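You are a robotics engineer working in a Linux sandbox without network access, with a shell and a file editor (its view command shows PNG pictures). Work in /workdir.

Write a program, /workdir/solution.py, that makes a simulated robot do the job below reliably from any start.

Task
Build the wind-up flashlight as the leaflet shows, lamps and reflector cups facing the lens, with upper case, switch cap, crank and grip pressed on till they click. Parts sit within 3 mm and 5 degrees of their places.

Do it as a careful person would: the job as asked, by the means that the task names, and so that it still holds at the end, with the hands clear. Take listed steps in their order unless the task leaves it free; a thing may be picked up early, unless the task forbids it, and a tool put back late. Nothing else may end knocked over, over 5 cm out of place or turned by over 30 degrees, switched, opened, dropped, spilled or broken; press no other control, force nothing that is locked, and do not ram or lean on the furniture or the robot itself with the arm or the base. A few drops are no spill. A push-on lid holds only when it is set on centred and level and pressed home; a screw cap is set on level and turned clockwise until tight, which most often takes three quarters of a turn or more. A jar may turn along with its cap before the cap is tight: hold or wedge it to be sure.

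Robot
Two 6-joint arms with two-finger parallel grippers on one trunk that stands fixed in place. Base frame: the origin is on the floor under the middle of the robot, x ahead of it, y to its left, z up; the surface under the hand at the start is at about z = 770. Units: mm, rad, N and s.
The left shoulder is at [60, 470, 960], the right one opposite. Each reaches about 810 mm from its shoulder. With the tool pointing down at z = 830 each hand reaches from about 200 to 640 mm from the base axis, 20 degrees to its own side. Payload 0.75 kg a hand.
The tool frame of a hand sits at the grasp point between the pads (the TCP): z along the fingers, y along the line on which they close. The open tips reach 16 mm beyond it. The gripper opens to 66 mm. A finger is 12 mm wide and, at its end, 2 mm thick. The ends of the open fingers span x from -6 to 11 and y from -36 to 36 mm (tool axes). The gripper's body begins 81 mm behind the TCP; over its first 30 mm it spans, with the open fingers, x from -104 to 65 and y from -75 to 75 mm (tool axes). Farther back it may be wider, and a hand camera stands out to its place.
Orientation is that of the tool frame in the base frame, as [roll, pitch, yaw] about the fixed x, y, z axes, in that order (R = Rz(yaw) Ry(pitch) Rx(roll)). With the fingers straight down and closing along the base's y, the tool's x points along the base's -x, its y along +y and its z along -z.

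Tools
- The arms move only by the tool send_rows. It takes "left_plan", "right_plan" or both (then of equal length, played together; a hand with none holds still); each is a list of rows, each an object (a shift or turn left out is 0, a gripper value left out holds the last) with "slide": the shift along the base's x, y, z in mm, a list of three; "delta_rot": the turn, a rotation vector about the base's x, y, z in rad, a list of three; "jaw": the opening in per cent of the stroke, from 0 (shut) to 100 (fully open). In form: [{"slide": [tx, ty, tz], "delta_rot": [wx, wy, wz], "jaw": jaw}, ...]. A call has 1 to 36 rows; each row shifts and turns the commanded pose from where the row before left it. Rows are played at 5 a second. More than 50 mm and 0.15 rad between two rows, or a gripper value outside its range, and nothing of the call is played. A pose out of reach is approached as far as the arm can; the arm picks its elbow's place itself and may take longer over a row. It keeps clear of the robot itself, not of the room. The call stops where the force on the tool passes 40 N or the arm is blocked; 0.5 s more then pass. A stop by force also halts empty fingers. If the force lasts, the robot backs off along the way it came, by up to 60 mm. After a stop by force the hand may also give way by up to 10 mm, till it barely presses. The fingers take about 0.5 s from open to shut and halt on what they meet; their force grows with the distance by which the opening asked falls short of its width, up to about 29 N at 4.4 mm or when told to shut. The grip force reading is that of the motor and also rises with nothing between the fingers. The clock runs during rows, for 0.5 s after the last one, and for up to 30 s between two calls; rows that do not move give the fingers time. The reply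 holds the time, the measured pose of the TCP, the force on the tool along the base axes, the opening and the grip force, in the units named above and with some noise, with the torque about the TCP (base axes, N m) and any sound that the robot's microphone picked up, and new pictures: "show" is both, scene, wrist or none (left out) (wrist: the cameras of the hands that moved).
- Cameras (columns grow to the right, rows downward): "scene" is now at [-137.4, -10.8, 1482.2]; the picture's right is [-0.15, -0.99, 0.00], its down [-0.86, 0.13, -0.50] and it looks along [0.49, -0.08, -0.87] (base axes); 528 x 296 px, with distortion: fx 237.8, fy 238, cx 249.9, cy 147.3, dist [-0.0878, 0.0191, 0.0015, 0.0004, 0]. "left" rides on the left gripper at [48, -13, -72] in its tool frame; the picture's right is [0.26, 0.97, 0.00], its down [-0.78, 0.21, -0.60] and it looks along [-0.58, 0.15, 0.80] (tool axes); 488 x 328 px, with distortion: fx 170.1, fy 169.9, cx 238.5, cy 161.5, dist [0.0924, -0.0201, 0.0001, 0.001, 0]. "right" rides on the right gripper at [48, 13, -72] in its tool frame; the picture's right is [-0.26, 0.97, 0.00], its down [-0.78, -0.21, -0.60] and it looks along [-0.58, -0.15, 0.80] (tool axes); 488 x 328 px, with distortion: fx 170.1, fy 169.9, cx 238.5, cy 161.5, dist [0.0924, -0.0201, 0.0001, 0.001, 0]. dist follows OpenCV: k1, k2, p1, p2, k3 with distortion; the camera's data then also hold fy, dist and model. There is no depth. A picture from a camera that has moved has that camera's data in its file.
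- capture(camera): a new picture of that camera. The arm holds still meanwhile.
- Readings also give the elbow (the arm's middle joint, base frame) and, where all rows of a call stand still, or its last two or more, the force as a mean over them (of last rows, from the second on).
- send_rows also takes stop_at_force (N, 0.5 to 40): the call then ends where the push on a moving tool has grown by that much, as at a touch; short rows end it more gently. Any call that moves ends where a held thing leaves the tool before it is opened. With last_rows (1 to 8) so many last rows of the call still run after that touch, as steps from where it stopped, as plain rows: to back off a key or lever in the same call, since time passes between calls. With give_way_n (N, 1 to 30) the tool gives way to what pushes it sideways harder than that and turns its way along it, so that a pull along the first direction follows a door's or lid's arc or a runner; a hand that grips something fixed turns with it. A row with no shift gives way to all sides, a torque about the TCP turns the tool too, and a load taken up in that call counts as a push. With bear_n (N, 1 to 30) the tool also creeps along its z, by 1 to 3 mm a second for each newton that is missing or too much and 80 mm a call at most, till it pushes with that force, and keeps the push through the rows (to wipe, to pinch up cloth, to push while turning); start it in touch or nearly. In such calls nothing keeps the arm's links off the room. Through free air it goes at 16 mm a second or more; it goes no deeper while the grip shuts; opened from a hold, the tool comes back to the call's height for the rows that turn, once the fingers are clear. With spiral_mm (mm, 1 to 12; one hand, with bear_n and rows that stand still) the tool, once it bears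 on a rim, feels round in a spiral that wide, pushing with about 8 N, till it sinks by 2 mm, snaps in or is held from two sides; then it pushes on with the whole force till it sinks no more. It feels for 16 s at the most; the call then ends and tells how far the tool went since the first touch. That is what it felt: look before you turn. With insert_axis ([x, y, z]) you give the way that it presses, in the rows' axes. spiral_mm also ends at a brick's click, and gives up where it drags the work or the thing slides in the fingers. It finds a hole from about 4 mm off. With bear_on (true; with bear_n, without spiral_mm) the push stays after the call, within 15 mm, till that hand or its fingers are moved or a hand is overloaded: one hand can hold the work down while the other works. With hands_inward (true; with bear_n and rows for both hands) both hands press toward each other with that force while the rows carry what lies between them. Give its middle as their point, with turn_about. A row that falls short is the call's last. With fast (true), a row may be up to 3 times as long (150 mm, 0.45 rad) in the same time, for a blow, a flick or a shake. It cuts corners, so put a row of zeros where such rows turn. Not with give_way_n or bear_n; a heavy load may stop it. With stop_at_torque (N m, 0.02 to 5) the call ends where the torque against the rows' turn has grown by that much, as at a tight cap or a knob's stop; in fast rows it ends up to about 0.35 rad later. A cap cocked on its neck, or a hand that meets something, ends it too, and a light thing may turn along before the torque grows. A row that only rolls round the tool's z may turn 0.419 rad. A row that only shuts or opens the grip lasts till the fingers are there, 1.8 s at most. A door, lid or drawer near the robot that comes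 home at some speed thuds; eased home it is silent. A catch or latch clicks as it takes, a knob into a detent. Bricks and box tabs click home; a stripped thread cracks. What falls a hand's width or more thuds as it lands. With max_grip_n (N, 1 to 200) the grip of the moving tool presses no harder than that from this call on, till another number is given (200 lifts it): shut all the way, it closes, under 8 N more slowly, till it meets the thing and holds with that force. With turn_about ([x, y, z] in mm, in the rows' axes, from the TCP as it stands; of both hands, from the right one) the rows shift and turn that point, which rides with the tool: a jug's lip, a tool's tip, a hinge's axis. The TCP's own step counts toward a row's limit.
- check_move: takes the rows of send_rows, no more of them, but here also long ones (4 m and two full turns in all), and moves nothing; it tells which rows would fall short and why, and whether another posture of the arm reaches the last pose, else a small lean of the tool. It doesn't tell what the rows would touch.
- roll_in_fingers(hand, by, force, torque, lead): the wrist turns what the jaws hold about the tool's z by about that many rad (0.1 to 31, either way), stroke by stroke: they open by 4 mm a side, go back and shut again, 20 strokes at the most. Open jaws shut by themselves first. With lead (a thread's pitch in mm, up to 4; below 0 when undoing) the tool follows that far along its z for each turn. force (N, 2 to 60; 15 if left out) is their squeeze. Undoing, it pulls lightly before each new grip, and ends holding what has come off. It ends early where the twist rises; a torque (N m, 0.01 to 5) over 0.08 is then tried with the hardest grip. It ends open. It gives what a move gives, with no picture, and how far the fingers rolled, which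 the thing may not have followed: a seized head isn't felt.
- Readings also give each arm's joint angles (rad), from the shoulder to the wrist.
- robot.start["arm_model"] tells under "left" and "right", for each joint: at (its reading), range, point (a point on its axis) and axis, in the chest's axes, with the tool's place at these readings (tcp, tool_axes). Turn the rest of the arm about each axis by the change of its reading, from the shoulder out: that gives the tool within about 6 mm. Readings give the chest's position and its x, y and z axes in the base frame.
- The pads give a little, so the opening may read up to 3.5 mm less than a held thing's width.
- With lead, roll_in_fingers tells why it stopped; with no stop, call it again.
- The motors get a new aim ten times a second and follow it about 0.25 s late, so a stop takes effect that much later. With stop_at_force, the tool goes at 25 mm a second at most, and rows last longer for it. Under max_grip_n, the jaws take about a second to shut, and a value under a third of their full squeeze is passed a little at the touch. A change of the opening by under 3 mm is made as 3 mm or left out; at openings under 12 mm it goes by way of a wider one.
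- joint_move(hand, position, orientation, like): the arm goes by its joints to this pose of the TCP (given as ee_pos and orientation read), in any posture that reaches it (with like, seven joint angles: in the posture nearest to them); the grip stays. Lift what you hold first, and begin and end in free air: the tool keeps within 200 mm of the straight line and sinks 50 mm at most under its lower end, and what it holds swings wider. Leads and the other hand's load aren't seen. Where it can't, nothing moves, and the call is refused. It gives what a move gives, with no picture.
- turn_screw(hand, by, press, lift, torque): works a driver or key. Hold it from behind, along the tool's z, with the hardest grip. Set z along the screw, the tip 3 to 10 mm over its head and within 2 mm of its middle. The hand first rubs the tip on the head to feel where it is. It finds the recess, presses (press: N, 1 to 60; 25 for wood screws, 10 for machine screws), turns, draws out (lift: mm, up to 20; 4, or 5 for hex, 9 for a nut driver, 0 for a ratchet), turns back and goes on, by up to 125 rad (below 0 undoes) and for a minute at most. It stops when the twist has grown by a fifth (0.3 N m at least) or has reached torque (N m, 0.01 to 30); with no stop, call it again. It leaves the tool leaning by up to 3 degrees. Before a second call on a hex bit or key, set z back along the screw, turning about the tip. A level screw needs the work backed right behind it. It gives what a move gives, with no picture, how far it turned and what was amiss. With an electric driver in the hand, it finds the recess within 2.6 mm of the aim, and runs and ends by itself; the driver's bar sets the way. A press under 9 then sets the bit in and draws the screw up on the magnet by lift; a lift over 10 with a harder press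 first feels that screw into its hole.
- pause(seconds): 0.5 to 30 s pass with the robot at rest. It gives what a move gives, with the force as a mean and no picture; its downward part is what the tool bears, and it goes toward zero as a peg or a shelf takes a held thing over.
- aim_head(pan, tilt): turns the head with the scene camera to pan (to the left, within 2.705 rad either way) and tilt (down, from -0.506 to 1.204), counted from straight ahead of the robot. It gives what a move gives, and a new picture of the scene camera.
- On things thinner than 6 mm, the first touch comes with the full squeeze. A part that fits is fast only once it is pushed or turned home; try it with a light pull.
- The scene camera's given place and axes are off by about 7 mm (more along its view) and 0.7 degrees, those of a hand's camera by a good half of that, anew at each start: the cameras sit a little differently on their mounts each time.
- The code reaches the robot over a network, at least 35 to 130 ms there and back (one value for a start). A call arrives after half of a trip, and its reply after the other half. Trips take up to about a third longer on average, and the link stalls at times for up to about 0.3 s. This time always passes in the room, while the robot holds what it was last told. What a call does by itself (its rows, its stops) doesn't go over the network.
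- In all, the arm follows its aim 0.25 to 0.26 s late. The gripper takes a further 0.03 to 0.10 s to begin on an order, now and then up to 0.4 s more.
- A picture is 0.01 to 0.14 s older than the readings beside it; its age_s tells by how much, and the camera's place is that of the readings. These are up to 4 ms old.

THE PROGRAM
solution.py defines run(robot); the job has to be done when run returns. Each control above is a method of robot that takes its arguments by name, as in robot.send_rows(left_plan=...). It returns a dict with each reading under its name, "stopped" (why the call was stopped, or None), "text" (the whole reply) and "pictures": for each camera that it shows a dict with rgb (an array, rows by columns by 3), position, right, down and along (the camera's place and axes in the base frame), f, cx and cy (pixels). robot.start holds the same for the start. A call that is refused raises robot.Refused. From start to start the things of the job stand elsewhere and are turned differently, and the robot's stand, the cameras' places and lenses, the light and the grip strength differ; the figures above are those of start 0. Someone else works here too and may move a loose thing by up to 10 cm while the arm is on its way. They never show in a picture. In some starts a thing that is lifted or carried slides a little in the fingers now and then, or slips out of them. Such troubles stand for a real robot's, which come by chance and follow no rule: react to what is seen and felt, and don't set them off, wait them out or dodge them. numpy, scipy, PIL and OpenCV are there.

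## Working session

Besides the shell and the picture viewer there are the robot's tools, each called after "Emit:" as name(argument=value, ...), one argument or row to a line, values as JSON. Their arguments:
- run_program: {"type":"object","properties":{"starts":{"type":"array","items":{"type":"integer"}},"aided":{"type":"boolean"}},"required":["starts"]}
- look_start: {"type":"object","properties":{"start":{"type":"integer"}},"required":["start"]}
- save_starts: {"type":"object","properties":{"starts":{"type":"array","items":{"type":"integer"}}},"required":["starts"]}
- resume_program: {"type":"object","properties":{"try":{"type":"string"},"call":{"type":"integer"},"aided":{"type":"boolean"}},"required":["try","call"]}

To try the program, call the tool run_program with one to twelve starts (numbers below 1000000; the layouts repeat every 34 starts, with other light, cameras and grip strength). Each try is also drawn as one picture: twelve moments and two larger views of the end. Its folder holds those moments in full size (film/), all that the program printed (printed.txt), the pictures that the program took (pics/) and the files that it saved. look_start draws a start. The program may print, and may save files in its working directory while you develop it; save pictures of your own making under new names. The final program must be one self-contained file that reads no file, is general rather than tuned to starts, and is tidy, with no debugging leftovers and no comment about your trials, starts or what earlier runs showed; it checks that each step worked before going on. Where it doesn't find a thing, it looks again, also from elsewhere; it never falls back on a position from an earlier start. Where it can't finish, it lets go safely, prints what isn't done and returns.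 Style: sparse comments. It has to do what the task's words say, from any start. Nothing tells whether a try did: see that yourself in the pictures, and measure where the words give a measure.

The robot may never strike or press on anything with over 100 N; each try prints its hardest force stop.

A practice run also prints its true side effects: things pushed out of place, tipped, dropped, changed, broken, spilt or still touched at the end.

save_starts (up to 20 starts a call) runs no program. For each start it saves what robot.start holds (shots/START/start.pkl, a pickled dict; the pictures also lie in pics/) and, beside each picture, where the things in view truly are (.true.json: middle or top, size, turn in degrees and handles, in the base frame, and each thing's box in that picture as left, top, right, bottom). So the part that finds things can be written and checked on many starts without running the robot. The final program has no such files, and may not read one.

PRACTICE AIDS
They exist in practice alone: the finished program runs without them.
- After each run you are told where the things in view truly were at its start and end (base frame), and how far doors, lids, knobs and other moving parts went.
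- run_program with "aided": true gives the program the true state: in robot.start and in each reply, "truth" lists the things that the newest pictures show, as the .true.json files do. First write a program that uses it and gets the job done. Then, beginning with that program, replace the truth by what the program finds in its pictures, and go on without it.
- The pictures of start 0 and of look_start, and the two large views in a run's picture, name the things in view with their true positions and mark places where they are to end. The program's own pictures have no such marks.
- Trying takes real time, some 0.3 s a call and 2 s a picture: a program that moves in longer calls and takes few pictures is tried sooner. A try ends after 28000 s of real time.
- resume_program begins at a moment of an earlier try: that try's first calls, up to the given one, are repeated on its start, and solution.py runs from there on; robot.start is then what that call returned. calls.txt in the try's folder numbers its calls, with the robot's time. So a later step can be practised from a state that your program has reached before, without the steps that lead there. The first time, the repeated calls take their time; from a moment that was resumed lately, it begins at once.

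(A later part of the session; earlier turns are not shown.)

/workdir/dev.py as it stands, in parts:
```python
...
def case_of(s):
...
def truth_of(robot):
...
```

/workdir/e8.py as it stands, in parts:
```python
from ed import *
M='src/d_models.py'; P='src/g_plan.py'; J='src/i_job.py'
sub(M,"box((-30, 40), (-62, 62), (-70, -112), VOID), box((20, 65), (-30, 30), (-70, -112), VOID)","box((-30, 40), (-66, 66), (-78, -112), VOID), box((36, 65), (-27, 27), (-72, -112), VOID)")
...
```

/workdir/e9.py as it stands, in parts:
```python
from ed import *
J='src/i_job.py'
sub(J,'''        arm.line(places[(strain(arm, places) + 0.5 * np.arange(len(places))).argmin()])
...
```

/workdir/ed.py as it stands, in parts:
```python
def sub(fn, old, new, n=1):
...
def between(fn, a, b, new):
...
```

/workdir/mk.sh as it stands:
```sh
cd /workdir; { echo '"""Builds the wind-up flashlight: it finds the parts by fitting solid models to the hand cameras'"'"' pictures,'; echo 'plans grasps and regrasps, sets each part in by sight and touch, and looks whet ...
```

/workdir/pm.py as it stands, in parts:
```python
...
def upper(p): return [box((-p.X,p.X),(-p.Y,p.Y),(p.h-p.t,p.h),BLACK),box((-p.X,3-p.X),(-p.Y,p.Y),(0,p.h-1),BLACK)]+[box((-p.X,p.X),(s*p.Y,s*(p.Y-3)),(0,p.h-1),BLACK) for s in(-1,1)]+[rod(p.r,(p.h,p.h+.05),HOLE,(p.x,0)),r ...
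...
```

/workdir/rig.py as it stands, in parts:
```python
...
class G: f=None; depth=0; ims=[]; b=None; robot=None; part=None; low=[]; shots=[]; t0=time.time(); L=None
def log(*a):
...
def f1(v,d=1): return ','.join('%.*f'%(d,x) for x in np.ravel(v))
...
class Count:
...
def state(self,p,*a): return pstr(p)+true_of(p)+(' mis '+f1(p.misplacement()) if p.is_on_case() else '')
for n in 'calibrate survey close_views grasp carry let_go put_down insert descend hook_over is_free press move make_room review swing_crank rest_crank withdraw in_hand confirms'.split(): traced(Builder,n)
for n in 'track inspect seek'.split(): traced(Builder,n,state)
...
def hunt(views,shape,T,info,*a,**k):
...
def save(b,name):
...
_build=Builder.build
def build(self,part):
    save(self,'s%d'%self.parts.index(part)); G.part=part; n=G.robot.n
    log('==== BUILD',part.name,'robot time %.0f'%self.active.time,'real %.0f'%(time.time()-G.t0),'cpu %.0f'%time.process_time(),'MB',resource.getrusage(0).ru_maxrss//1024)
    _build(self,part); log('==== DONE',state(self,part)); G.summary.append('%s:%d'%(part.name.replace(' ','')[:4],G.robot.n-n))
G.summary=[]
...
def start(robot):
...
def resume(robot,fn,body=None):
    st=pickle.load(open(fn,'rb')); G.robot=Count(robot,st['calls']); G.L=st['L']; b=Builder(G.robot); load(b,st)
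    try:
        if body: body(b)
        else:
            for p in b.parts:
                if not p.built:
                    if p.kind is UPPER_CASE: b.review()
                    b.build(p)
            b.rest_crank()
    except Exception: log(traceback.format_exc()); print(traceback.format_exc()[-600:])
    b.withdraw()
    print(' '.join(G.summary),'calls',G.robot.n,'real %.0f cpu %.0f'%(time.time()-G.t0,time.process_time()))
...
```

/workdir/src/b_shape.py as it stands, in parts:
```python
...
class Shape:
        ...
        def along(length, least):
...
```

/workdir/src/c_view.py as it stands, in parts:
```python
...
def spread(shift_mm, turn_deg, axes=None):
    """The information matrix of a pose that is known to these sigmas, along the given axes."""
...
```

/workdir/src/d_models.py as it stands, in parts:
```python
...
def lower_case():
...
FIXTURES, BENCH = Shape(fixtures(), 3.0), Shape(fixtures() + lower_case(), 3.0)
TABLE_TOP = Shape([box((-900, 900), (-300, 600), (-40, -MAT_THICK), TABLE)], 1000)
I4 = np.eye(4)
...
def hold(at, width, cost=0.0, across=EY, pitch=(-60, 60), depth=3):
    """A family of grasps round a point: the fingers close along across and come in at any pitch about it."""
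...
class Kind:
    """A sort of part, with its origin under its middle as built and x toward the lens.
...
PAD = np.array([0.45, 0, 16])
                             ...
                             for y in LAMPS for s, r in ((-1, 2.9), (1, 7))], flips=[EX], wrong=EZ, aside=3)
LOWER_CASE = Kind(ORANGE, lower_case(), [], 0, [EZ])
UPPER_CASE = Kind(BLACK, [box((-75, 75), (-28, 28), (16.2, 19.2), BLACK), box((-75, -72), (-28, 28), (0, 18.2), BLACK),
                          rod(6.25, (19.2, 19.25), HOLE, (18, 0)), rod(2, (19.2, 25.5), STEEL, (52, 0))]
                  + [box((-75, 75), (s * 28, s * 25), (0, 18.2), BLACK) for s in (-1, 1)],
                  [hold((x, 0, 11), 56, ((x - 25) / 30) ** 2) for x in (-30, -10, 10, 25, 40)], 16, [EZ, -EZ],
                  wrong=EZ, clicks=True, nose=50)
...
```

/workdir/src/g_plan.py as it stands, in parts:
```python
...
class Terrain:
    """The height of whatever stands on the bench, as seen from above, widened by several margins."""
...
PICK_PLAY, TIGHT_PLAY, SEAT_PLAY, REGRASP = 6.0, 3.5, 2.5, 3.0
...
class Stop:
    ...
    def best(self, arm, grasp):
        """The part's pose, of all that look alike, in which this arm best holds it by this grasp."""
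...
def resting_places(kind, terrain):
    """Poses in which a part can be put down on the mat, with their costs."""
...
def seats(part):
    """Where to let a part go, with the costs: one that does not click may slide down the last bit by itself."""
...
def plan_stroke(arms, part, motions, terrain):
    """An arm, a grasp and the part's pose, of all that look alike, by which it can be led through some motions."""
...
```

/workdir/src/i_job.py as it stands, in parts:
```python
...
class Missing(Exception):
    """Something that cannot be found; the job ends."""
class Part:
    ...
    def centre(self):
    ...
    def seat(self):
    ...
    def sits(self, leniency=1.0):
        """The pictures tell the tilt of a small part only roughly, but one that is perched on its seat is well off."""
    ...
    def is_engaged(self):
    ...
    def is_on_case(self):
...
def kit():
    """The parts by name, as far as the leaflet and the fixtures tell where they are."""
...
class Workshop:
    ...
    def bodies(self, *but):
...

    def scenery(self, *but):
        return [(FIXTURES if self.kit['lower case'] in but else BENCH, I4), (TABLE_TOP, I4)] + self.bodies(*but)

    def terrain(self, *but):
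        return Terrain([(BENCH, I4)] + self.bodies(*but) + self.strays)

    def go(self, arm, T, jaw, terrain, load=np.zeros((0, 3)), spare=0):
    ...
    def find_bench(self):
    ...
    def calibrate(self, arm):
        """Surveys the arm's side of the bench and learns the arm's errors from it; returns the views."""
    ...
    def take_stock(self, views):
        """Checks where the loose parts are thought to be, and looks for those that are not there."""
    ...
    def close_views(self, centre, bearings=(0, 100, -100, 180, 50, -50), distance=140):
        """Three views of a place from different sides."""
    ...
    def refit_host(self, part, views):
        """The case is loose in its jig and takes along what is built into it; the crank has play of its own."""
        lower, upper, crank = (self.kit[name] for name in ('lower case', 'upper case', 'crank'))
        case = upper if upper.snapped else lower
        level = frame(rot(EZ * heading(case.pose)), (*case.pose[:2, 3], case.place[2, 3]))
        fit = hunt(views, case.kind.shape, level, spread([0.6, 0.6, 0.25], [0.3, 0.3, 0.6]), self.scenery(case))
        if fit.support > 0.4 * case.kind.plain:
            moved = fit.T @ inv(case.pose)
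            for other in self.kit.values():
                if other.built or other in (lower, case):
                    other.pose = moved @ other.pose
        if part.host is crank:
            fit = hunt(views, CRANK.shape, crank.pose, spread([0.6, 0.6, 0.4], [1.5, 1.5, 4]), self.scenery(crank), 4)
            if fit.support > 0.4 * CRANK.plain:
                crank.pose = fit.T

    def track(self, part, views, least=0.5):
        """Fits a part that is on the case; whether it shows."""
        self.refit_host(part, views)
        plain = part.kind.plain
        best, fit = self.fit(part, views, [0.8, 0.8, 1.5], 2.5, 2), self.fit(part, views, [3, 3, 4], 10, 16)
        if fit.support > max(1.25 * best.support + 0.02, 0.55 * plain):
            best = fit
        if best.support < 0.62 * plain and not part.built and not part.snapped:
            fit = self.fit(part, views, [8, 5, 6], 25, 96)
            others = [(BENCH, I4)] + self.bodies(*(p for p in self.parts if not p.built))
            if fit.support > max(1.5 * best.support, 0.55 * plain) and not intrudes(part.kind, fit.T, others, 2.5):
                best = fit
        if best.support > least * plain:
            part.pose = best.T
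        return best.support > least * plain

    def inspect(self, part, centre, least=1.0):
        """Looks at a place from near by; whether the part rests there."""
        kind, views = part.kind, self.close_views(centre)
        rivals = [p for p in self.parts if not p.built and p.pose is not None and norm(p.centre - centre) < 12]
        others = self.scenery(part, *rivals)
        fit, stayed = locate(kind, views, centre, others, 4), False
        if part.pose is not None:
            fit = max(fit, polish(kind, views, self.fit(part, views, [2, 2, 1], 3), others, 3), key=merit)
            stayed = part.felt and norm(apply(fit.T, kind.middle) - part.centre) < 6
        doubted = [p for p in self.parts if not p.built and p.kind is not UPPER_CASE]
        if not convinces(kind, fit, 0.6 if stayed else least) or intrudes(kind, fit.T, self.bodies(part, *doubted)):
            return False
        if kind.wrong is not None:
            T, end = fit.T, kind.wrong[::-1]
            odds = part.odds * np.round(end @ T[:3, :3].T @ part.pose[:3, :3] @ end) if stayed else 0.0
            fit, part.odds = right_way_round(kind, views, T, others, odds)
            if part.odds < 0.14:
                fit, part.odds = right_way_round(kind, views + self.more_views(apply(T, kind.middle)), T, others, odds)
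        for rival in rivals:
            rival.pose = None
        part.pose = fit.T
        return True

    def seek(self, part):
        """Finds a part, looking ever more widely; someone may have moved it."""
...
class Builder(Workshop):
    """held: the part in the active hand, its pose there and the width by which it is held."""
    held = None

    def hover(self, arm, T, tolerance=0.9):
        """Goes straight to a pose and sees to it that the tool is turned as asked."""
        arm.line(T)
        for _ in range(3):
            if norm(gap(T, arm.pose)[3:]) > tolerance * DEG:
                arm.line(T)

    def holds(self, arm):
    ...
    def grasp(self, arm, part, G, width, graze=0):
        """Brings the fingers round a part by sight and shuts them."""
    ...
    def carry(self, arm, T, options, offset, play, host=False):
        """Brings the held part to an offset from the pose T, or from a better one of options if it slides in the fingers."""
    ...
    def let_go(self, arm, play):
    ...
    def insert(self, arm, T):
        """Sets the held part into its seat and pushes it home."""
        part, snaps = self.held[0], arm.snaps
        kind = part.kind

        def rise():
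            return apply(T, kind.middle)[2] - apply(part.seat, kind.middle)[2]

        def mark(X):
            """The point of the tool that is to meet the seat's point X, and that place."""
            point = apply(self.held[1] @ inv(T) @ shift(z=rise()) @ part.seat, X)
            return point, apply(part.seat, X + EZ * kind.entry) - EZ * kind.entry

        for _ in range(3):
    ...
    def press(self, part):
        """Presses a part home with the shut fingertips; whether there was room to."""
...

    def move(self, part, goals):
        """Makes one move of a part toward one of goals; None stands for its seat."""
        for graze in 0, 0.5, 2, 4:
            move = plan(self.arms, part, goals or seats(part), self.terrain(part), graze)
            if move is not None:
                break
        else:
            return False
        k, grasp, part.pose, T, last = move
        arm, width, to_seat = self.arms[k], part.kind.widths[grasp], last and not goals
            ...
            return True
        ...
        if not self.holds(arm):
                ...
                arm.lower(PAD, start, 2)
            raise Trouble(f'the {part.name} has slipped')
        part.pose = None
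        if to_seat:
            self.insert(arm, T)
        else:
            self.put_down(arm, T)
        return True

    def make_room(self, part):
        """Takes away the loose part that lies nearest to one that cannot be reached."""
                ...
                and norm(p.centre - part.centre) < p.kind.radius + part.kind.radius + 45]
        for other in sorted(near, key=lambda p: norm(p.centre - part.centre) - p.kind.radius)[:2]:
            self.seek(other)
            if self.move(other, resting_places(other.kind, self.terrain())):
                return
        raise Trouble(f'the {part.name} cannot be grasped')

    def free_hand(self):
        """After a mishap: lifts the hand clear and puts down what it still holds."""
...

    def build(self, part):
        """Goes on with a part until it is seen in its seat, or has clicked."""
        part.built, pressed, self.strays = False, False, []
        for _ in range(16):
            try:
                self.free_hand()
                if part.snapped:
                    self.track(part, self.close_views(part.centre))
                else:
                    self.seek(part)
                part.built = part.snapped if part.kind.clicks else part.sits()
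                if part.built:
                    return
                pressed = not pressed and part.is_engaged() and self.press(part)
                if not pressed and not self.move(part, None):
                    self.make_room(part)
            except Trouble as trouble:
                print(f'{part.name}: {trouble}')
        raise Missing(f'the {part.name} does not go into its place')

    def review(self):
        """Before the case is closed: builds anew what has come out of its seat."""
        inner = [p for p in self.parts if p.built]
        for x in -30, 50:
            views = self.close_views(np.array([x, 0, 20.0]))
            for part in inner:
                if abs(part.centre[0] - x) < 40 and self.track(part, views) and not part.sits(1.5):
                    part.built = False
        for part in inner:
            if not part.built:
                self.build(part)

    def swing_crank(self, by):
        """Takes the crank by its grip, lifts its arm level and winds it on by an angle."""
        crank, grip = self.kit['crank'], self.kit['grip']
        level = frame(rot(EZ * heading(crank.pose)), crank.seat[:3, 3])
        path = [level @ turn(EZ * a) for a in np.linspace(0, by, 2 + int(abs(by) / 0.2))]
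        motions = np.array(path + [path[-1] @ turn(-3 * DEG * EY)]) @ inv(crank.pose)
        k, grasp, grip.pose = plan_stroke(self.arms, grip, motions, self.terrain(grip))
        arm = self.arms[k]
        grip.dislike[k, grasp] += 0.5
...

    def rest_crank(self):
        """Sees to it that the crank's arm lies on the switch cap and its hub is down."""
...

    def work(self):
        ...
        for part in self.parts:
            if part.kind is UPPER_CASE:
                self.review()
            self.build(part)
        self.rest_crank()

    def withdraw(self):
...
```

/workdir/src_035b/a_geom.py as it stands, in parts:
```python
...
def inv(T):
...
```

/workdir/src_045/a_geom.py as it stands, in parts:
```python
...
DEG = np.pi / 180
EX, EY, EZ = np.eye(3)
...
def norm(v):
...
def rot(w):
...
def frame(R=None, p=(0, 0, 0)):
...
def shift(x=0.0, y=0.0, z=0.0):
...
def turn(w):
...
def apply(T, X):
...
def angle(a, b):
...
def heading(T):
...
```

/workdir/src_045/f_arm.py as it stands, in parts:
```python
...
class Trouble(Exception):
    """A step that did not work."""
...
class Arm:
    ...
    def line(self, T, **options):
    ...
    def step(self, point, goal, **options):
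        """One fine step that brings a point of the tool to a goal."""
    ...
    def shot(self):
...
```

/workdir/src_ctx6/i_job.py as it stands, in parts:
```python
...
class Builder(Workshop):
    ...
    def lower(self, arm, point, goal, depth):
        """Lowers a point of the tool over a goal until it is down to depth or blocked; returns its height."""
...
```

```bash
cd /workdir; cat > e10.py <<'EOF'
from ed import *
J='src/i_job.py'
sub('src/d_models.py',"LOWER_CASE = Kind(ORANGE, lower_case(), [], 0, [EZ])","LOWER_CASE = Kind(ORANGE, lower_case(), [hold((0, 0, 13), 56)], 0, [EZ])")
sub(J,'''    def scenery(self, *but):
        return [(FIXTURES if self.kit['lower case'] in but else BENCH, I4), (TABLE_TOP, I4)] + self.bodies(*but)

    def terrain(self, *but):
        return Terrain([(BENCH, I4)] + self.bodies(*but) + self.strays)
''','''    def bench(self, *but):
        return [(FIXTURES if any(p.kind is LOWER_CASE for p in but) else BENCH, I4)]

    def scenery(self, *but):
        return self.bench(*but) + [(TABLE_TOP, I4)] + self.bodies(*but)

    def terrain(self, *but):
        return Terrain(self.bench(*but) + self.bodies(*but) + self.strays)

    @property
    def case(self):
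        return self.kit['upper case' if self.kit['upper case'].snapped else 'lower case']

    def topmost(self, part):
        """The last of the parts that lie over a part in the case, or that part itself."""
        for other in self.parts[self.parts.index(part) + 1:]:
            if part.is_on_case() and other.is_on_case():
                if norm((other.centre - part.centre)[:2]) < (other.kind.size[0] + part.kind.size[0]) / 2:
                    return self.topmost(other)
        return part
''')
sub(J,'''        lower, upper, crank = (self.kit[name] for name in ('lower case', 'upper case', 'crank'))
        case = upper if upper.snapped else lower
''','''        lower, case, crank = self.kit['lower case'], self.case, self.kit['crank']
''')
sub(J,'''        if fit.support > max(1.25 * best.support + 0.02, 0.55 * plain):
''','''        if fit.support * min(fit.count / (best.count + 1), 1) ** 0.6 > max(1.25 * best.support + 0.02, 0.55 * plain):
''')
sub(J,'''    """held: the part in the active hand, its pose there and the width by which it is held."""
    held = None
''','''    """held: the part in the active hand, its pose there and the width by which it is held;
    reviewed: nothing has touched the inner parts since they were seen in their seats."""
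    held, reviewed = None, False
''')
sub(J,'''        kind = part.kind

        def rise():''','''        kind, self.reviewed = part.kind, False

        def rise():''')
sub(J,'''        for _ in range(3):
            T = self.carry(arm, T, seats(part)''','''        for _ in range(2 if kind is UPPER_CASE else 3):
            T = self.carry(arm, T, seats(part)''')
sub(J,'''    def move(self, part, goals):''','''    def drags_case(self, arm, height):
        """Whether the case has come along with the held part, which was lifted by a height."""
        (part, H, _), case = self.held, self.case
        view = arm.view(*arm.shot())
        view.bodies.append((part.kind.shape, inv(arm.mount) @ H))
        stayed, lifted = (hunt([view], case.kind.shape, S @ case.pose, spread(1.5, 2),
                               self.bench(self.kit['lower case']) + [(shape, S @ T) for shape, T in self.bodies(part, case)], 4)
                          for S in (I4, shift(z=height)))
        return lifted.count > 40 and lifted.support > max(2 * stayed.support, 0.5 * case.kind.plain)

    def move(self, part, goals):''')
sub(J,'''            raise Trouble(f'the {part.name} has slipped')
        part.pose = None
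''','''            raise Trouble(f'the {part.name} has slipped')
        if part.is_on_case() and self.drags_case(arm, apply(arm.pose, PAD)[2] - start[2]):
            part.dislike[:, part.kind.widths == width] += 2
            arm.lower(PAD, start, 0)
            raise Trouble(f'the {part.name} is stuck in the case')
        part.pose = None
''')
sub(J,'''    def make_room(self, part):''','''    def put_aside(self, part):
        self.seek(part)
        part.built = False
        return self.move(part, resting_places(part.kind, self.terrain()))

    def make_room(self, part):''')
sub(J,'''        for other in sorted(near, key=lambda p: norm(p.centre - part.centre) - p.kind.radius)[:2]:
            self.seek(other)
            if self.move(other, resting_places(other.kind, self.terrain())):
                return
        raise Trouble(f'the {part.name} cannot be grasped')
''','''        if not any(map(self.put_aside, sorted(near, key=lambda p: norm(p.centre - part.centre) - p.kind.radius)[:2])):
            raise Trouble(f'the {part.name} cannot be grasped')

    def advance(self, part):
        """One move toward a part's seat, or else one that clears its way or opens the case for a review."""
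        top = self.topmost(part)
        if top is not part or part.kind is UPPER_CASE and part.is_on_case():
            if not self.put_aside(top):
                raise Trouble(f'the {top.name} cannot be taken off')
        elif not self.move(part, None):
            self.make_room(part)
''')
between(J,'    def build(self, part):','    def rest_crank(self):','''    def build(self, part):
        """Goes on with a part until it is seen in its seat, or has clicked."""
        part.built, pressed, self.strays = False, False, []
        for _ in range(20):
            try:
                self.free_hand()
                if part.kind is UPPER_CASE and not self.reviewed and not part.is_on_case():
                    self.review()
                if part.snapped:
                    self.track(part, self.close_views(part.centre))
                else:
                    self.seek(part)
                part.built = part.snapped if part.kind.clicks else part.sits()
                if part.built:
                    return
                pressed = not pressed and part.is_engaged() and self.press(part)
                if not pressed:
                    self.advance(part)
            except Trouble as trouble:
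                print(f'{part.name}: {trouble}')
        raise Missing(f'the {part.name} does not go into its place')

    def lead(self, part, motions, riders=()):
        """Takes a part where it is and leads it through some motions, with the parts that ride along."""
        k, grasp, part.pose = plan_stroke(self.arms, part, motions, self.terrain(part))
        arm = self.arms[k]
        part.dislike[k, grasp] += 0.5
        self.grasp(arm, part, part.kind.grasps[grasp], part.kind.widths[grasp])
        holds = [inv(arm.pose) @ rider.pose for rider in riders]
        for T in motions @ arm.pose:
            arm.line(T, free=False)
            arm.step(PAD, apply(T, PAD), free=False)
            for rider, H in zip(riders, holds):
                rider.pose = arm.pose @ H
        self.let_go(arm, PICK_PLAY)

    def level_case(self, views):
        """Sets the lower case back if it has ridden up on a rail of its jig."""
        case = copy(self.case)
        fit = hunt(views, case.kind.shape, I4, spread([1, 3, 3], [5, 1, 1]), self.scenery(case), 12)
        if fit.support > 0.4 * case.kind.plain and angle(fit.T[:3, 2], EZ) > 3.5 * DEG:
            case.pose = fit.T
            self.lead(case, np.array([shift(*-fit.T[:2, 3], 1), shift(z=0.5) @ inv(fit.T)]))
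            raise Trouble('the lower case had tipped in its jig')

    def review(self):
        """Before the case is closed: builds anew what has come out of its seat."""
        inner = self.parts[:self.parts.index(self.kit['upper case'])]
        for x in -30, 50:
            views = self.close_views(np.array([x, 0, 20.0]))
            self.level_case(views)
            for part in inner:
                if part.built and abs(part.centre[0] - x) < 40:
                    part.built = self.track(part, views) and part.sits(1.5)
        for part in inner:
            if not part.built:
                self.build(part)
        self.reviewed = True

    def swing_crank(self, by):
        """Takes the crank by its grip, lifts its arm level and winds it on by an angle."""
        crank = self.kit['crank']
        level = frame(rot(EZ * heading(crank.pose)), crank.seat[:3, 3])
        path = [level @ turn(EZ * a) for a in np.linspace(0, by, 2 + int(abs(by) / 0.2))]
        self.lead(self.kit['grip'], np.array(path + [path[-1] @ turn(-3 * DEG * EY)]) @ inv(crank.pose), [crank])

''')
sub(J,'''            if part.kind is UPPER_CASE:
                self.review()
            self.build(part)
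        self.rest_crank()''','''            self.build(part)
        self.rest_crank()''')
sub('rig.py',"rest_crank withdraw in_hand confirms'","rest_crank withdraw in_hand confirms lead level_case put_aside drags_case'")
sub('rig.py',"""                    if p.kind is UPPER_CASE: b.review()
""","")
sub('rig.py',"""    save(self,'s%d'%self.parts.index(part)); G.part=part; n=G.robot.n""","""    save(self,'s%d'%self.parts.index(part)); outer,G.part=G.part,part; n=G.robot.n""")
sub('rig.py',"""    _build(self,part); log('==== DONE',state(self,part));""","""    _build(self,part); log('==== DONE',state(self,part)); G.part=outer or part;""")
EOF
python e10.py; sh mk.sh /tmp/sol.py; sed -n 1,30p src/a_geom.py; sed -n 81,145p src/g_plan.py
```

```text
unused ['run'] []
long []
from contextlib import suppress
from copy import copy, deepcopy
from itertools import islice

import cv2
import numpy as np
from numpy.linalg import inv
from scipy.linalg import block_diag
from scipy.spatial.transform import Rotation

DEG = np.pi / 180
EX, EY, EZ = np.eye(3)


# ---------------------------------------------------------------- geometry

def norm(v):
    return float(np.linalg.norm(v))


def unit(v):
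    v = np.asarray(v, float)
    return v / (np.linalg.norm(v, axis=-1, keepdims=True) + 1e-12)


def rot(w):
    return cv2.Rodrigues(np.asarray(w, float))[0]


def rotvec(R):

def strain(arm, poses):
    """A cost for tool poses: lean, stretch, nearness to the deck and to the joints' limits; infinite out of reach."""
    q, far = arm.calibration.rough_joints(poses)
    lean = np.arccos(np.clip(-poses[..., 2, 2], -1, 1))
    spare = np.minimum(q - LOWEST, HIGHEST - q).min(-1)
    cost = (lean / 0.65) ** 2 + 0.4 * q[..., 3] ** 2 + 0.03 * q[..., 5] ** 2
    cost += (np.maximum(far - 530, 0) / 40) ** 2 + (np.maximum(far - 570, 0) / 9) ** 2
    cost += (np.maximum(0.6 - q[..., 4], 0) / 0.25) ** 2 + (np.maximum(0.25 - spare, 0) / 0.15) ** 2
    room = deck_room(forward(arm.side, q))
    cost += (np.maximum(25 - room, 0) / 7) ** 2 + (np.maximum(0.07 - spare, 0) / 0.015) ** 2
    return np.where((far < 598) & (far > 220) & (room > 8) & (spare > 0.01) & (q[..., 4] > 0.22) & (lean < 1.2), cost, np.inf)


def tool_turns(leans):
    """Tool orientations with every heading, leaning all ways by the given degrees."""
    around = np.arange(24) * np.pi / 12
    tilts = [np.eye(3)] + [rot(lean * DEG * np.array([np.cos(a), np.sin(a), 0])) for lean in leans for a in around[::2]]
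    return np.array([frame(tilt @ rot(EZ * a) @ DOWN) for tilt in tilts for a in around])


LOOKOUTS = tool_turns((12, 24, 36, 48))


def cheapest(poses, cost, extra, batch=60):
    """The pose of least cost, where the dear extra cost is reckoned only as far as needed."""
    order = np.argsort(cost)
    best, total = None, np.inf
    for k in range(0, len(order), batch):
        some = order[k:k + batch]
        if cost[some[0]] >= total:
            break
        sums = cost[some] + extra(poses[some])
        if sums.min() < total:
            best, total = poses[some[sums.argmin()]], sums.min()
    return best, total


def lookout(arm, terrain, target, distance, wish, spare=20.0):
    """A tool pose from which the open hand's camera sees the target from about the wished direction."""
    poses, costs = [], []
    for aside in 16, 4, -8:
        ray = arm.mount[:3, :3] @ rot(EX * aside * DEG) @ EZ
        ray = unit(ray * [1, 0, 1] - arm.mount[1, 3] / distance * EY)
        for far in 1, 1.2:
            T = LOOKOUTS.copy()
            T[:, :3, 3] = target - T[:, :3, :3] @ (arm.mount[:3, 3] + distance * far * ray)
            off = np.arccos(np.clip(-T[:, :3, :3] @ ray @ unit(wish), -1, 1))
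            way = np.abs(arm.calibration.rough_joints(T)[0] - arm.q).max(1)
            poses.append(T)
            costs.append(0.5 * strain(arm, T) + (off / 0.3) ** 2 + 0.2 * way + 4 * (far - 1))
    points = np.vstack([finger_points(66)[::9], BODY])
    lower = shift(z=15 - spare)
    return cheapest(np.vstack(poses), np.concatenate(costs),
                    lambda T: np.where(terrain.clearance(lower @ T, points) > 14, 0, np.inf))


# ---------------------------------------------------------------- planning grasps

PICK_PLAY, TIGHT_PLAY, SEAT_PLAY, REGRASP = 6.0, 3.5, 2.5, 3.0
FIRM_WIDTH = 10.0  # a narrower pinch cannot press a part home


class Stop:
    """A place for a part, with what it costs each arm to hold it there by each grasp.
```

```bash
cd /workdir; python lv.py 047_184 1086 1120 3 | cut -c1-170 | grep -v " shot \| travel \|place_view" | head -50; sed -n 98,200p src/h_search.py
```

```text
1086 < is_free False
1086 < move True
1086 > seek upper case@-36.2,-113.2,13.6 t1
1086 > inspect upper case@-36.2,-113.2,13.6 t1 -36.2,-113.2,13.6
1086 > close_views -36.2,-113.2,13.6
1092 ~ locate upper case sup 0.17/0.18 n1386 at -36.3,-112.9,13.6 t0
1092 ~ inspect upper case sup 0.11/0.18 n1392 d -3.0,0.3,0.2,-0.7,-0.1,0.2 at -39.2,-112.9,13.7 t0.2  TRUE -72.0,-111.0,13.0 t0 y-91.0
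1092 < inspect False upper case@-36.2,-113.2,13.6 t1 TRUE -72.0,-111.0,13.0 t0 y-91.0
1092 ~ locate upper case sup 0.44/0.18 n897 at -72.1,-112.4,13.7 t0
1092 ~ find upper case sup 0.44/0.18 n897 at -72.1,-112.4,13.7 t0
1092 > inspect upper case@None -72.1,-112.4,13.7
1092 > close_views -72.1,-112.4,13.7
1099 ~ locate upper case sup 0.42/0.18 n1251 at -72.4,-112.2,13.5 t0
1099 ~ right_way_round upper case sup 0.42/0.18 n1251 at -72.4,-112.2,13.5 t0 odds 2.65
1099 < inspect True upper case@-72.4,-112.2,13.5 t0 TRUE -72.0,-111.0,13.0 t0 y-91.0
1099 < seek - upper case@-72.4,-112.2,13.5 t0 TRUE -72.0,-111.0,13.0 t0 y-91.0
1099 > move upper case@-72.4,-112.2,13.5 t0 -
1099 > grasp right upper case@-72.4,-112.2,13.5 t0 T(29.6,0.0,23.2 l23) . 0.00
1102 ~ grasp upper case sup 0.56/0.18 n393 d 0.2,-0.3,-0.1,0.0,0.1,-0.0 at -72.2,-112.6,13.4 t0.3  TRUE -72.0,-111.0,13.0 t0 y-91.0
1103 r line -49.3,-113.0,26.5|1,1,3 w61.5
1104 ~ grasp upper case sup 0.54/0.18 n412 d -0.0,-0.1,-0.0,-0.1,-0.1,0.0 at -72.2,-112.6,13.4 t0.2  TRUE -72.0,-111.0,13.0 t0 y-91.0
1105 r settle -48.4,-113.4,23.6|0,-0,2 w61.5
1105 > lower 0.5,0.0,16.0 -48.4,-113.0,8.8 0.80
1106 r lower -47.9,-113.0,20.6|-2,-2,3 -48.2,-112.5,17.5|-1,-2,2 -48.4,-112.7,15.5|-2,-2,2 -48.3,-113.0,13.6|-2,-4,2 -48.3,-113.0,11.2|-4,-3,1 -48.0,-113.2,8.5|-4,-4,2 w6
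1111 < lower -0.34 F2
1112 r grip -48.4,-112.8,8.6|-2,-4,4 w55.3
1113 r rise -48.4,-112.3,10.1|-5,-6,-0 -48.5,-111.9,16.3|-2,-3,-2 -49.5,-111.9,23.1|-2,-2,-3 w55.3
1115 > insert right T(-0.6,0.1,20.0 l0)
1115 > carry right T(-0.6,0.1,20.0 l0) . 0.0,0.0,25.0 2.50 True
1116 > in_hand right True
1117 ~ in_hand upper case sup 0.40/0.18 n423 d 0.1,-0.1,0.0,0.1,-0.1,0.3 at 1.2,-1.7,69.5 t0.2  TRUE 1.0,0.0,68.0 t0 y-90.0
1117 ~ in_hand upper case sup 0.40/0.18 n422 d 0.2,-0.1,0.1,0.2,-0.1,0.3 at 1.2,-1.7,69.6 t0.1  TRUE 1.0,0.0,68.0 t0 y-90.0
1117 ~ refit_host lower case sup 0.08/0.15 n46 d 0.2,0.2,-0.0,-0.0,0.0,0.2 at -0.4,0.3,16.5 t0.0
1117 < in_hand 0.50
1118 r line 22.7,2.3,53.1|-8,-6,1 w55.3
1118 > in_hand right True
1119 ~ in_hand upper case sup 0.41/0.18 n424 d 0.0,-0.0,0.0,0.1,-0.0,0.0 at -1.5,2.3,58.2 t0.2  TRUE -2.0,4.0,57.0 t0 y-89.0
1119 ~ in_hand upper case sup 0.41/0.18 n424 d 0.1,-0.0,0.1,0.1,0.0,0.0 at -1.5,2.2,58.2 t0.3  TRUE -2.0,4.0,57.0 t0 y-89.0
1119 ~ refit_host lower case sup 0.08/0.15 n34 d 0.2,0.2,0.0,-0.0,0.0,0.1 at -0.2,0.5,16.6 t0.0
1119 < in_hand 0.09
1119 < carry T(-0.2,0.5,20.0 l0)
1119 > hook_over right 27.5,-0.2,13.4 49.8,0.8,20.0 0.00
1120 r line 22.8,-5.6,52.1|8,6,-2 w55.3
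def locate(kind, views, centre, others, radius=0.0, keep=8):
    """The best fit of a part that rests somewhere round centre, tried in all its ways of resting."""
    distance, out, edge = mat_edge(centre)
    tilts = [0] + ([12, 24, 36] if kind.spins else [14]) * int(distance < kind.radius + radius)
    guesses = []
    for up in kind.ups:
        for R in headings(kind, up, 2 * np.pi / max(24, int(kind.radius * 1.2))):
            for tilt in tilts if kind.spins and up[2] > 0.99 else tilts[:2]:
                tilted = rot(np.cross(EZ, out) * tilt * DEG) @ R
                places = [centre] if len(tilts) == 1 else [edge + out * kind.radius * k for k in ((0.4,) if tilt else (-1, 1))]
                for T in (set_down(kind, tilted, place) for place in places):
                    guesses.append((0, shift(*(centre - apply(T, kind.middle))[:2]) @ T))
    wide = radius + 5 + 0.35 * kind.radius
    for view, reach, count in zip(views, (wide, 4, 3), (6 * keep, 2 * keep, keep)):
        slid = []
        for total, T in guesses:
            outline, middle = Outline(view, kind.shape, T), apply(T, kind.middle)
            if len(outline.uv) < 9:
                slid.append((total, T))
                continue
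            pixels = reach * view.f / norm(middle - view.pose[:3, 3])
            for score, d in slide(outline, pixels, max(1.2, pixels / 14), 2 if reach == wide else 1):
                S = set_down(kind, T[:3, :3], view.on_plane(view.see(middle) + d, middle[2])) if reach == wide else T
                slid.append((total + score * outline.border.sum() ** 0.3, S))
        slid.sort(key=lambda g: -g[0])
        guesses = list(islice((g for g in slid if reach != wide or not intrudes(kind, g[1], others)), count)) or slid[:count]
    fits = [Fit(views, kind.shape, T, rest_info(kind, T), others, (4, 3, 2, 1.5)) for _, T in guesses[:keep]]
    return polish(kind, views, max(fits, key=merit), others)


def about_middle(kind, T, x):
    return nudge(T @ shift(*kind.middle), x) @ shift(*-kind.middle)


def polish(kind, views, best, others, tries=10):
    """Shakes a fit out of a nearby false minimum."""
    random = np.random.default_rng(0)
    for _ in range(tries):
        tilt = 0 if lies_flat(kind, best.T) else 0.1
        T = about_middle(kind, best.T, random.normal(size=6) * [1.5, 1.5, 0, tilt, tilt, 3 / kind.radius])
        T = set_down(kind, T[:3, :3], apply(T, kind.middle))
        best = max(best, Fit(views, kind.shape, T, rest_info(kind, T), others, (3, 2, 1.5, 1.5)), key=merit)
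    return best


def conviction(fit):
    """A fit's support, weighed by how well the holes and lamps show where it puts them."""
    if not fit.outlines:
        return 1e-6
    marked = np.concatenate([np.isin([o.inner, o.outer], (HOLE, YELLOW)).any(0) for o in fit.outlines])
    return fit.support * (fit.hits[marked].mean() / 0.12 if marked.sum() > 20 else 1) + 1e-6


def right_way_round(kind, views, T, others, odds):
    """The likelier of the fits of a resting part as it seems to lie and turned round, and the log odds for it."""
    fits = [polish(kind, views, Fit(views, kind.shape, S, rest_info(kind, S), others, (3, 2, 1.5)), others, 4)
            for S in (T, T @ kind.half_turn(kind.wrong))]
    odds += np.log(conviction(fits[0]) / conviction(fits[1]))
    return fits[int(odds < 0)], abs(odds)


class Overview:
    """A level just over the ground as many views show it, and how odd each place of it looks that no known body hides."""
    STEP = 2.0
    x, y = np.meshgrid(np.arange(-366, 366, STEP), np.arange(-196, 96, STEP))
    CELLS = np.dstack([x, y, ground(np.dstack([x, y]))])

    def __init__(self, views, bodies, height=0.0):
        on_mat = self.CELLS[..., 2] == 0
        tones, weights = map(np.array, zip(*[self.laid_flat(view, bodies, height) for view in views]))
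        seen = np.minimum(weights.sum(0) / 0.1, 1)
        weights /= weights.sum(0) + 1e-6
        order = np.argsort(tones, 0)
        below = np.cumsum(np.take_along_axis(np.broadcast_to(weights[..., None], tones.shape), order, 0), 0) < 0.5
        self.tones = np.take_along_axis(np.take_along_axis(tones, order, 0), below[:-1].sum(0)[None], 0)[0]
        colour = self.tones[..., 1:].copy()
        mat, table = np.array(LOOKS[MAT][:2]), np.array(LOOKS[TABLE][:2])
        share = np.clip((colour - table) @ (mat - table) / norm(mat - table) ** 2, 0, 1.1)
        mixed = colour - table - share[..., None] * (mat - table)
        band = 9 + 2 * int(height / 4)
        border = cv2.morphologyEx(on_mat.astype(np.uint8), cv2.MORPH_GRADIENT, np.ones((band, band))) > 0
        for area, plain in (on_mat, mat), (~on_mat, table):
            colour[area] -= plain + self.blur(np.clip(colour - plain, -0.06, 0.06), 25, (area & ~border) * seen)[area]
        colour[border] = mixed[border]
        tint = (self.blur(colour, 2, seen) ** 2).sum(-1) / np.where(on_mat | border, 0.12, 0.07) ** 2
        light = tones[..., 0]
        detail = sum(w * np.minimum(np.abs(v - self.blur(v, 4, w > 0)) / 0.25, 1) for v, w in zip(light, weights))
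        detail = self.blur(detail, 3, ~border * (self.y > TABLE_EDGE + 7) * seen)
        self.odd = np.clip(tint / (1 + tint) + 2 * np.maximum(detail - 0.15, 0), 0, 1) * seen * (self.y > TABLE_EDGE + 1)

    def blur(self, image, mm, weight):
        weight = np.float32(weight).reshape(weight.shape + (1,) * (image.ndim - 2))
        total, count = (cv2.GaussianBlur(np.float32(a), (0, 0), mm / self.STEP) for a in (image * weight, weight))
        return total / (count.reshape(weight.shape) + 1e-5)

    def laid_flat(self, view, bodies, height):
        free, to_cam = view.inside.astype(np.uint8), inv(view.pose)
        for shape, T in view.bodies + [(shape, to_cam @ T) for shape, T in bodies + [(BENCH, I4)]]:
            for piece in shape.pieces:
                P = apply(T, corners_of(piece))
                if piece['stuff'] != MAT and P[:, 2].min() > 1:
                    cv2.fillConvexPoly(free, cv2.convexHull(np.clip(view.pixel(P), -5000, 5000).astype(np.int32)), 0)
        X = self.CELLS + height * EZ
```

```bash
cd /workdir; cat > e10.py <<'EOF'
from ed import *
J='src/i_job.py'
sub(J,'''                if part.kind is UPPER_CASE and not self.reviewed and not part.is_on_case():
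                    self.review()
''','')
sub(J,'''        """One move toward a part's seat, or else one that clears its way or opens the case for a review."""
        top = self.topmost(part)
        if top is not part or part.kind is UPPER_CASE and part.is_on_case():
            if not self.put_aside(top):
                raise Trouble(f'the {top.name} cannot be taken off')
        elif''','''        """One move toward a part's seat, or a step that has to come before that."""
        top, closing = self.topmost(part), part.kind is UPPER_CASE
        if top is not part or closing and part.is_on_case():
            if not self.put_aside(top):
                raise Trouble(f'the {top.name} cannot be taken off')
        elif closing and not self.reviewed:
            self.review()
        elif''')
sub(J,"        for _ in range(20):\n            try:\n                self.free_hand()\n                if part.snapped","        for _ in range(28 if part.kind is UPPER_CASE else 16):\n            try:\n                self.free_hand()\n                if part.snapped")
sub(J,'''            return False
        if kind.wrong is not None:
''','''            return False
        if norm(apply(fit.T, kind.middle) - centre) > 22:
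            part.pose, part.felt = fit.T, False
            return self.inspect(part, part.centre, least)
        if kind.wrong is not None:
''')
EOF
python e10.py; sh mk.sh /tmp/sol.py
cat > safetest.py <<'EOF'
import rig
from rig import *
def truth(b,tag):
    b.active.shot(); B=inv(case_of(G.L))
    log('STATE',tag,'; '.join('%s %s t%s'%(k[:5],f1(apply(B,t['centre']),0),t.get('tilt')) for k,l in G.robot.truth.items() for t in l if (np.abs(apply(B,t['centre'])[:2])<[80,32]).all()))
def tip(b,side,y):
    case=copy(b.case); up=shift(z=8.5)
    T=shift(0,side*y,3.9)@turn(EX*side*7*DEG)
    b.lead(case,np.array([shift(z=4),up,shift(0,side*y,8.5),shift(z=2)@T,T]))
def run(robot):
    G.robot=Count(robot); G.L=int(truth_of(robot)); b=Builder(G.robot)
    try:
        b.find_bench(); b.take_stock(sum((b.calibrate(a) for a in b.arms), []))
        for p in b.parts[:9]: b.build(p)
        for side,y in ((1,3),(-1,4)) if G.L%2 else ((-1,3),(1,4)):
            try: tip(b,side,y)
            except Trouble as e: log('TIP FAILED',e); b.free_hand()
            truth(b,'tipped')
            for _ in range(4):
                try: b.free_hand(); b.review(); break
                except Trouble as e: log('TROUBLE',e); truth(b,'after trouble')
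            truth(b,'reviewed')
        p=b.kit['small gear' if G.L%3 else 'first cell']; p.built=False
        for _ in range(5):
            if b.topmost(p) is p: break
            try: b.free_hand(); b.advance(p)
            except Trouble as e: log('TROUBLE',e)
        truth(b,'uncovered'); b.reviewed=False
        for p in b.parts[9:11]:
            b.build(p); truth(b,'built '+p.name)
            p.snapped=False
            try: b.move(p,None)
            except Trouble as e: log('TROUBLE',e)
            p.snapped=True; b.free_hand(); truth(b,'pulled')
    except Exception: log(traceback.format_exc()); print(traceback.format_exc()[-600:])
    b.withdraw()
    print(' '.join(G.summary),'calls',G.robot.n,'real %.0f cpu %.0f'%(time.time()-G.t0,time.process_time()))
EOF
cat > solution.py <<'EOF'
import sys; sys.path.insert(0,'/workdir'); import safetest
def run(robot): safetest.run(robot)
EOF
python -c "import safetest"; df -h /workdir | tail -1
```

```text
unused ['run'] []
long []
/dev/vda        252G   13G   69G  16% /
```

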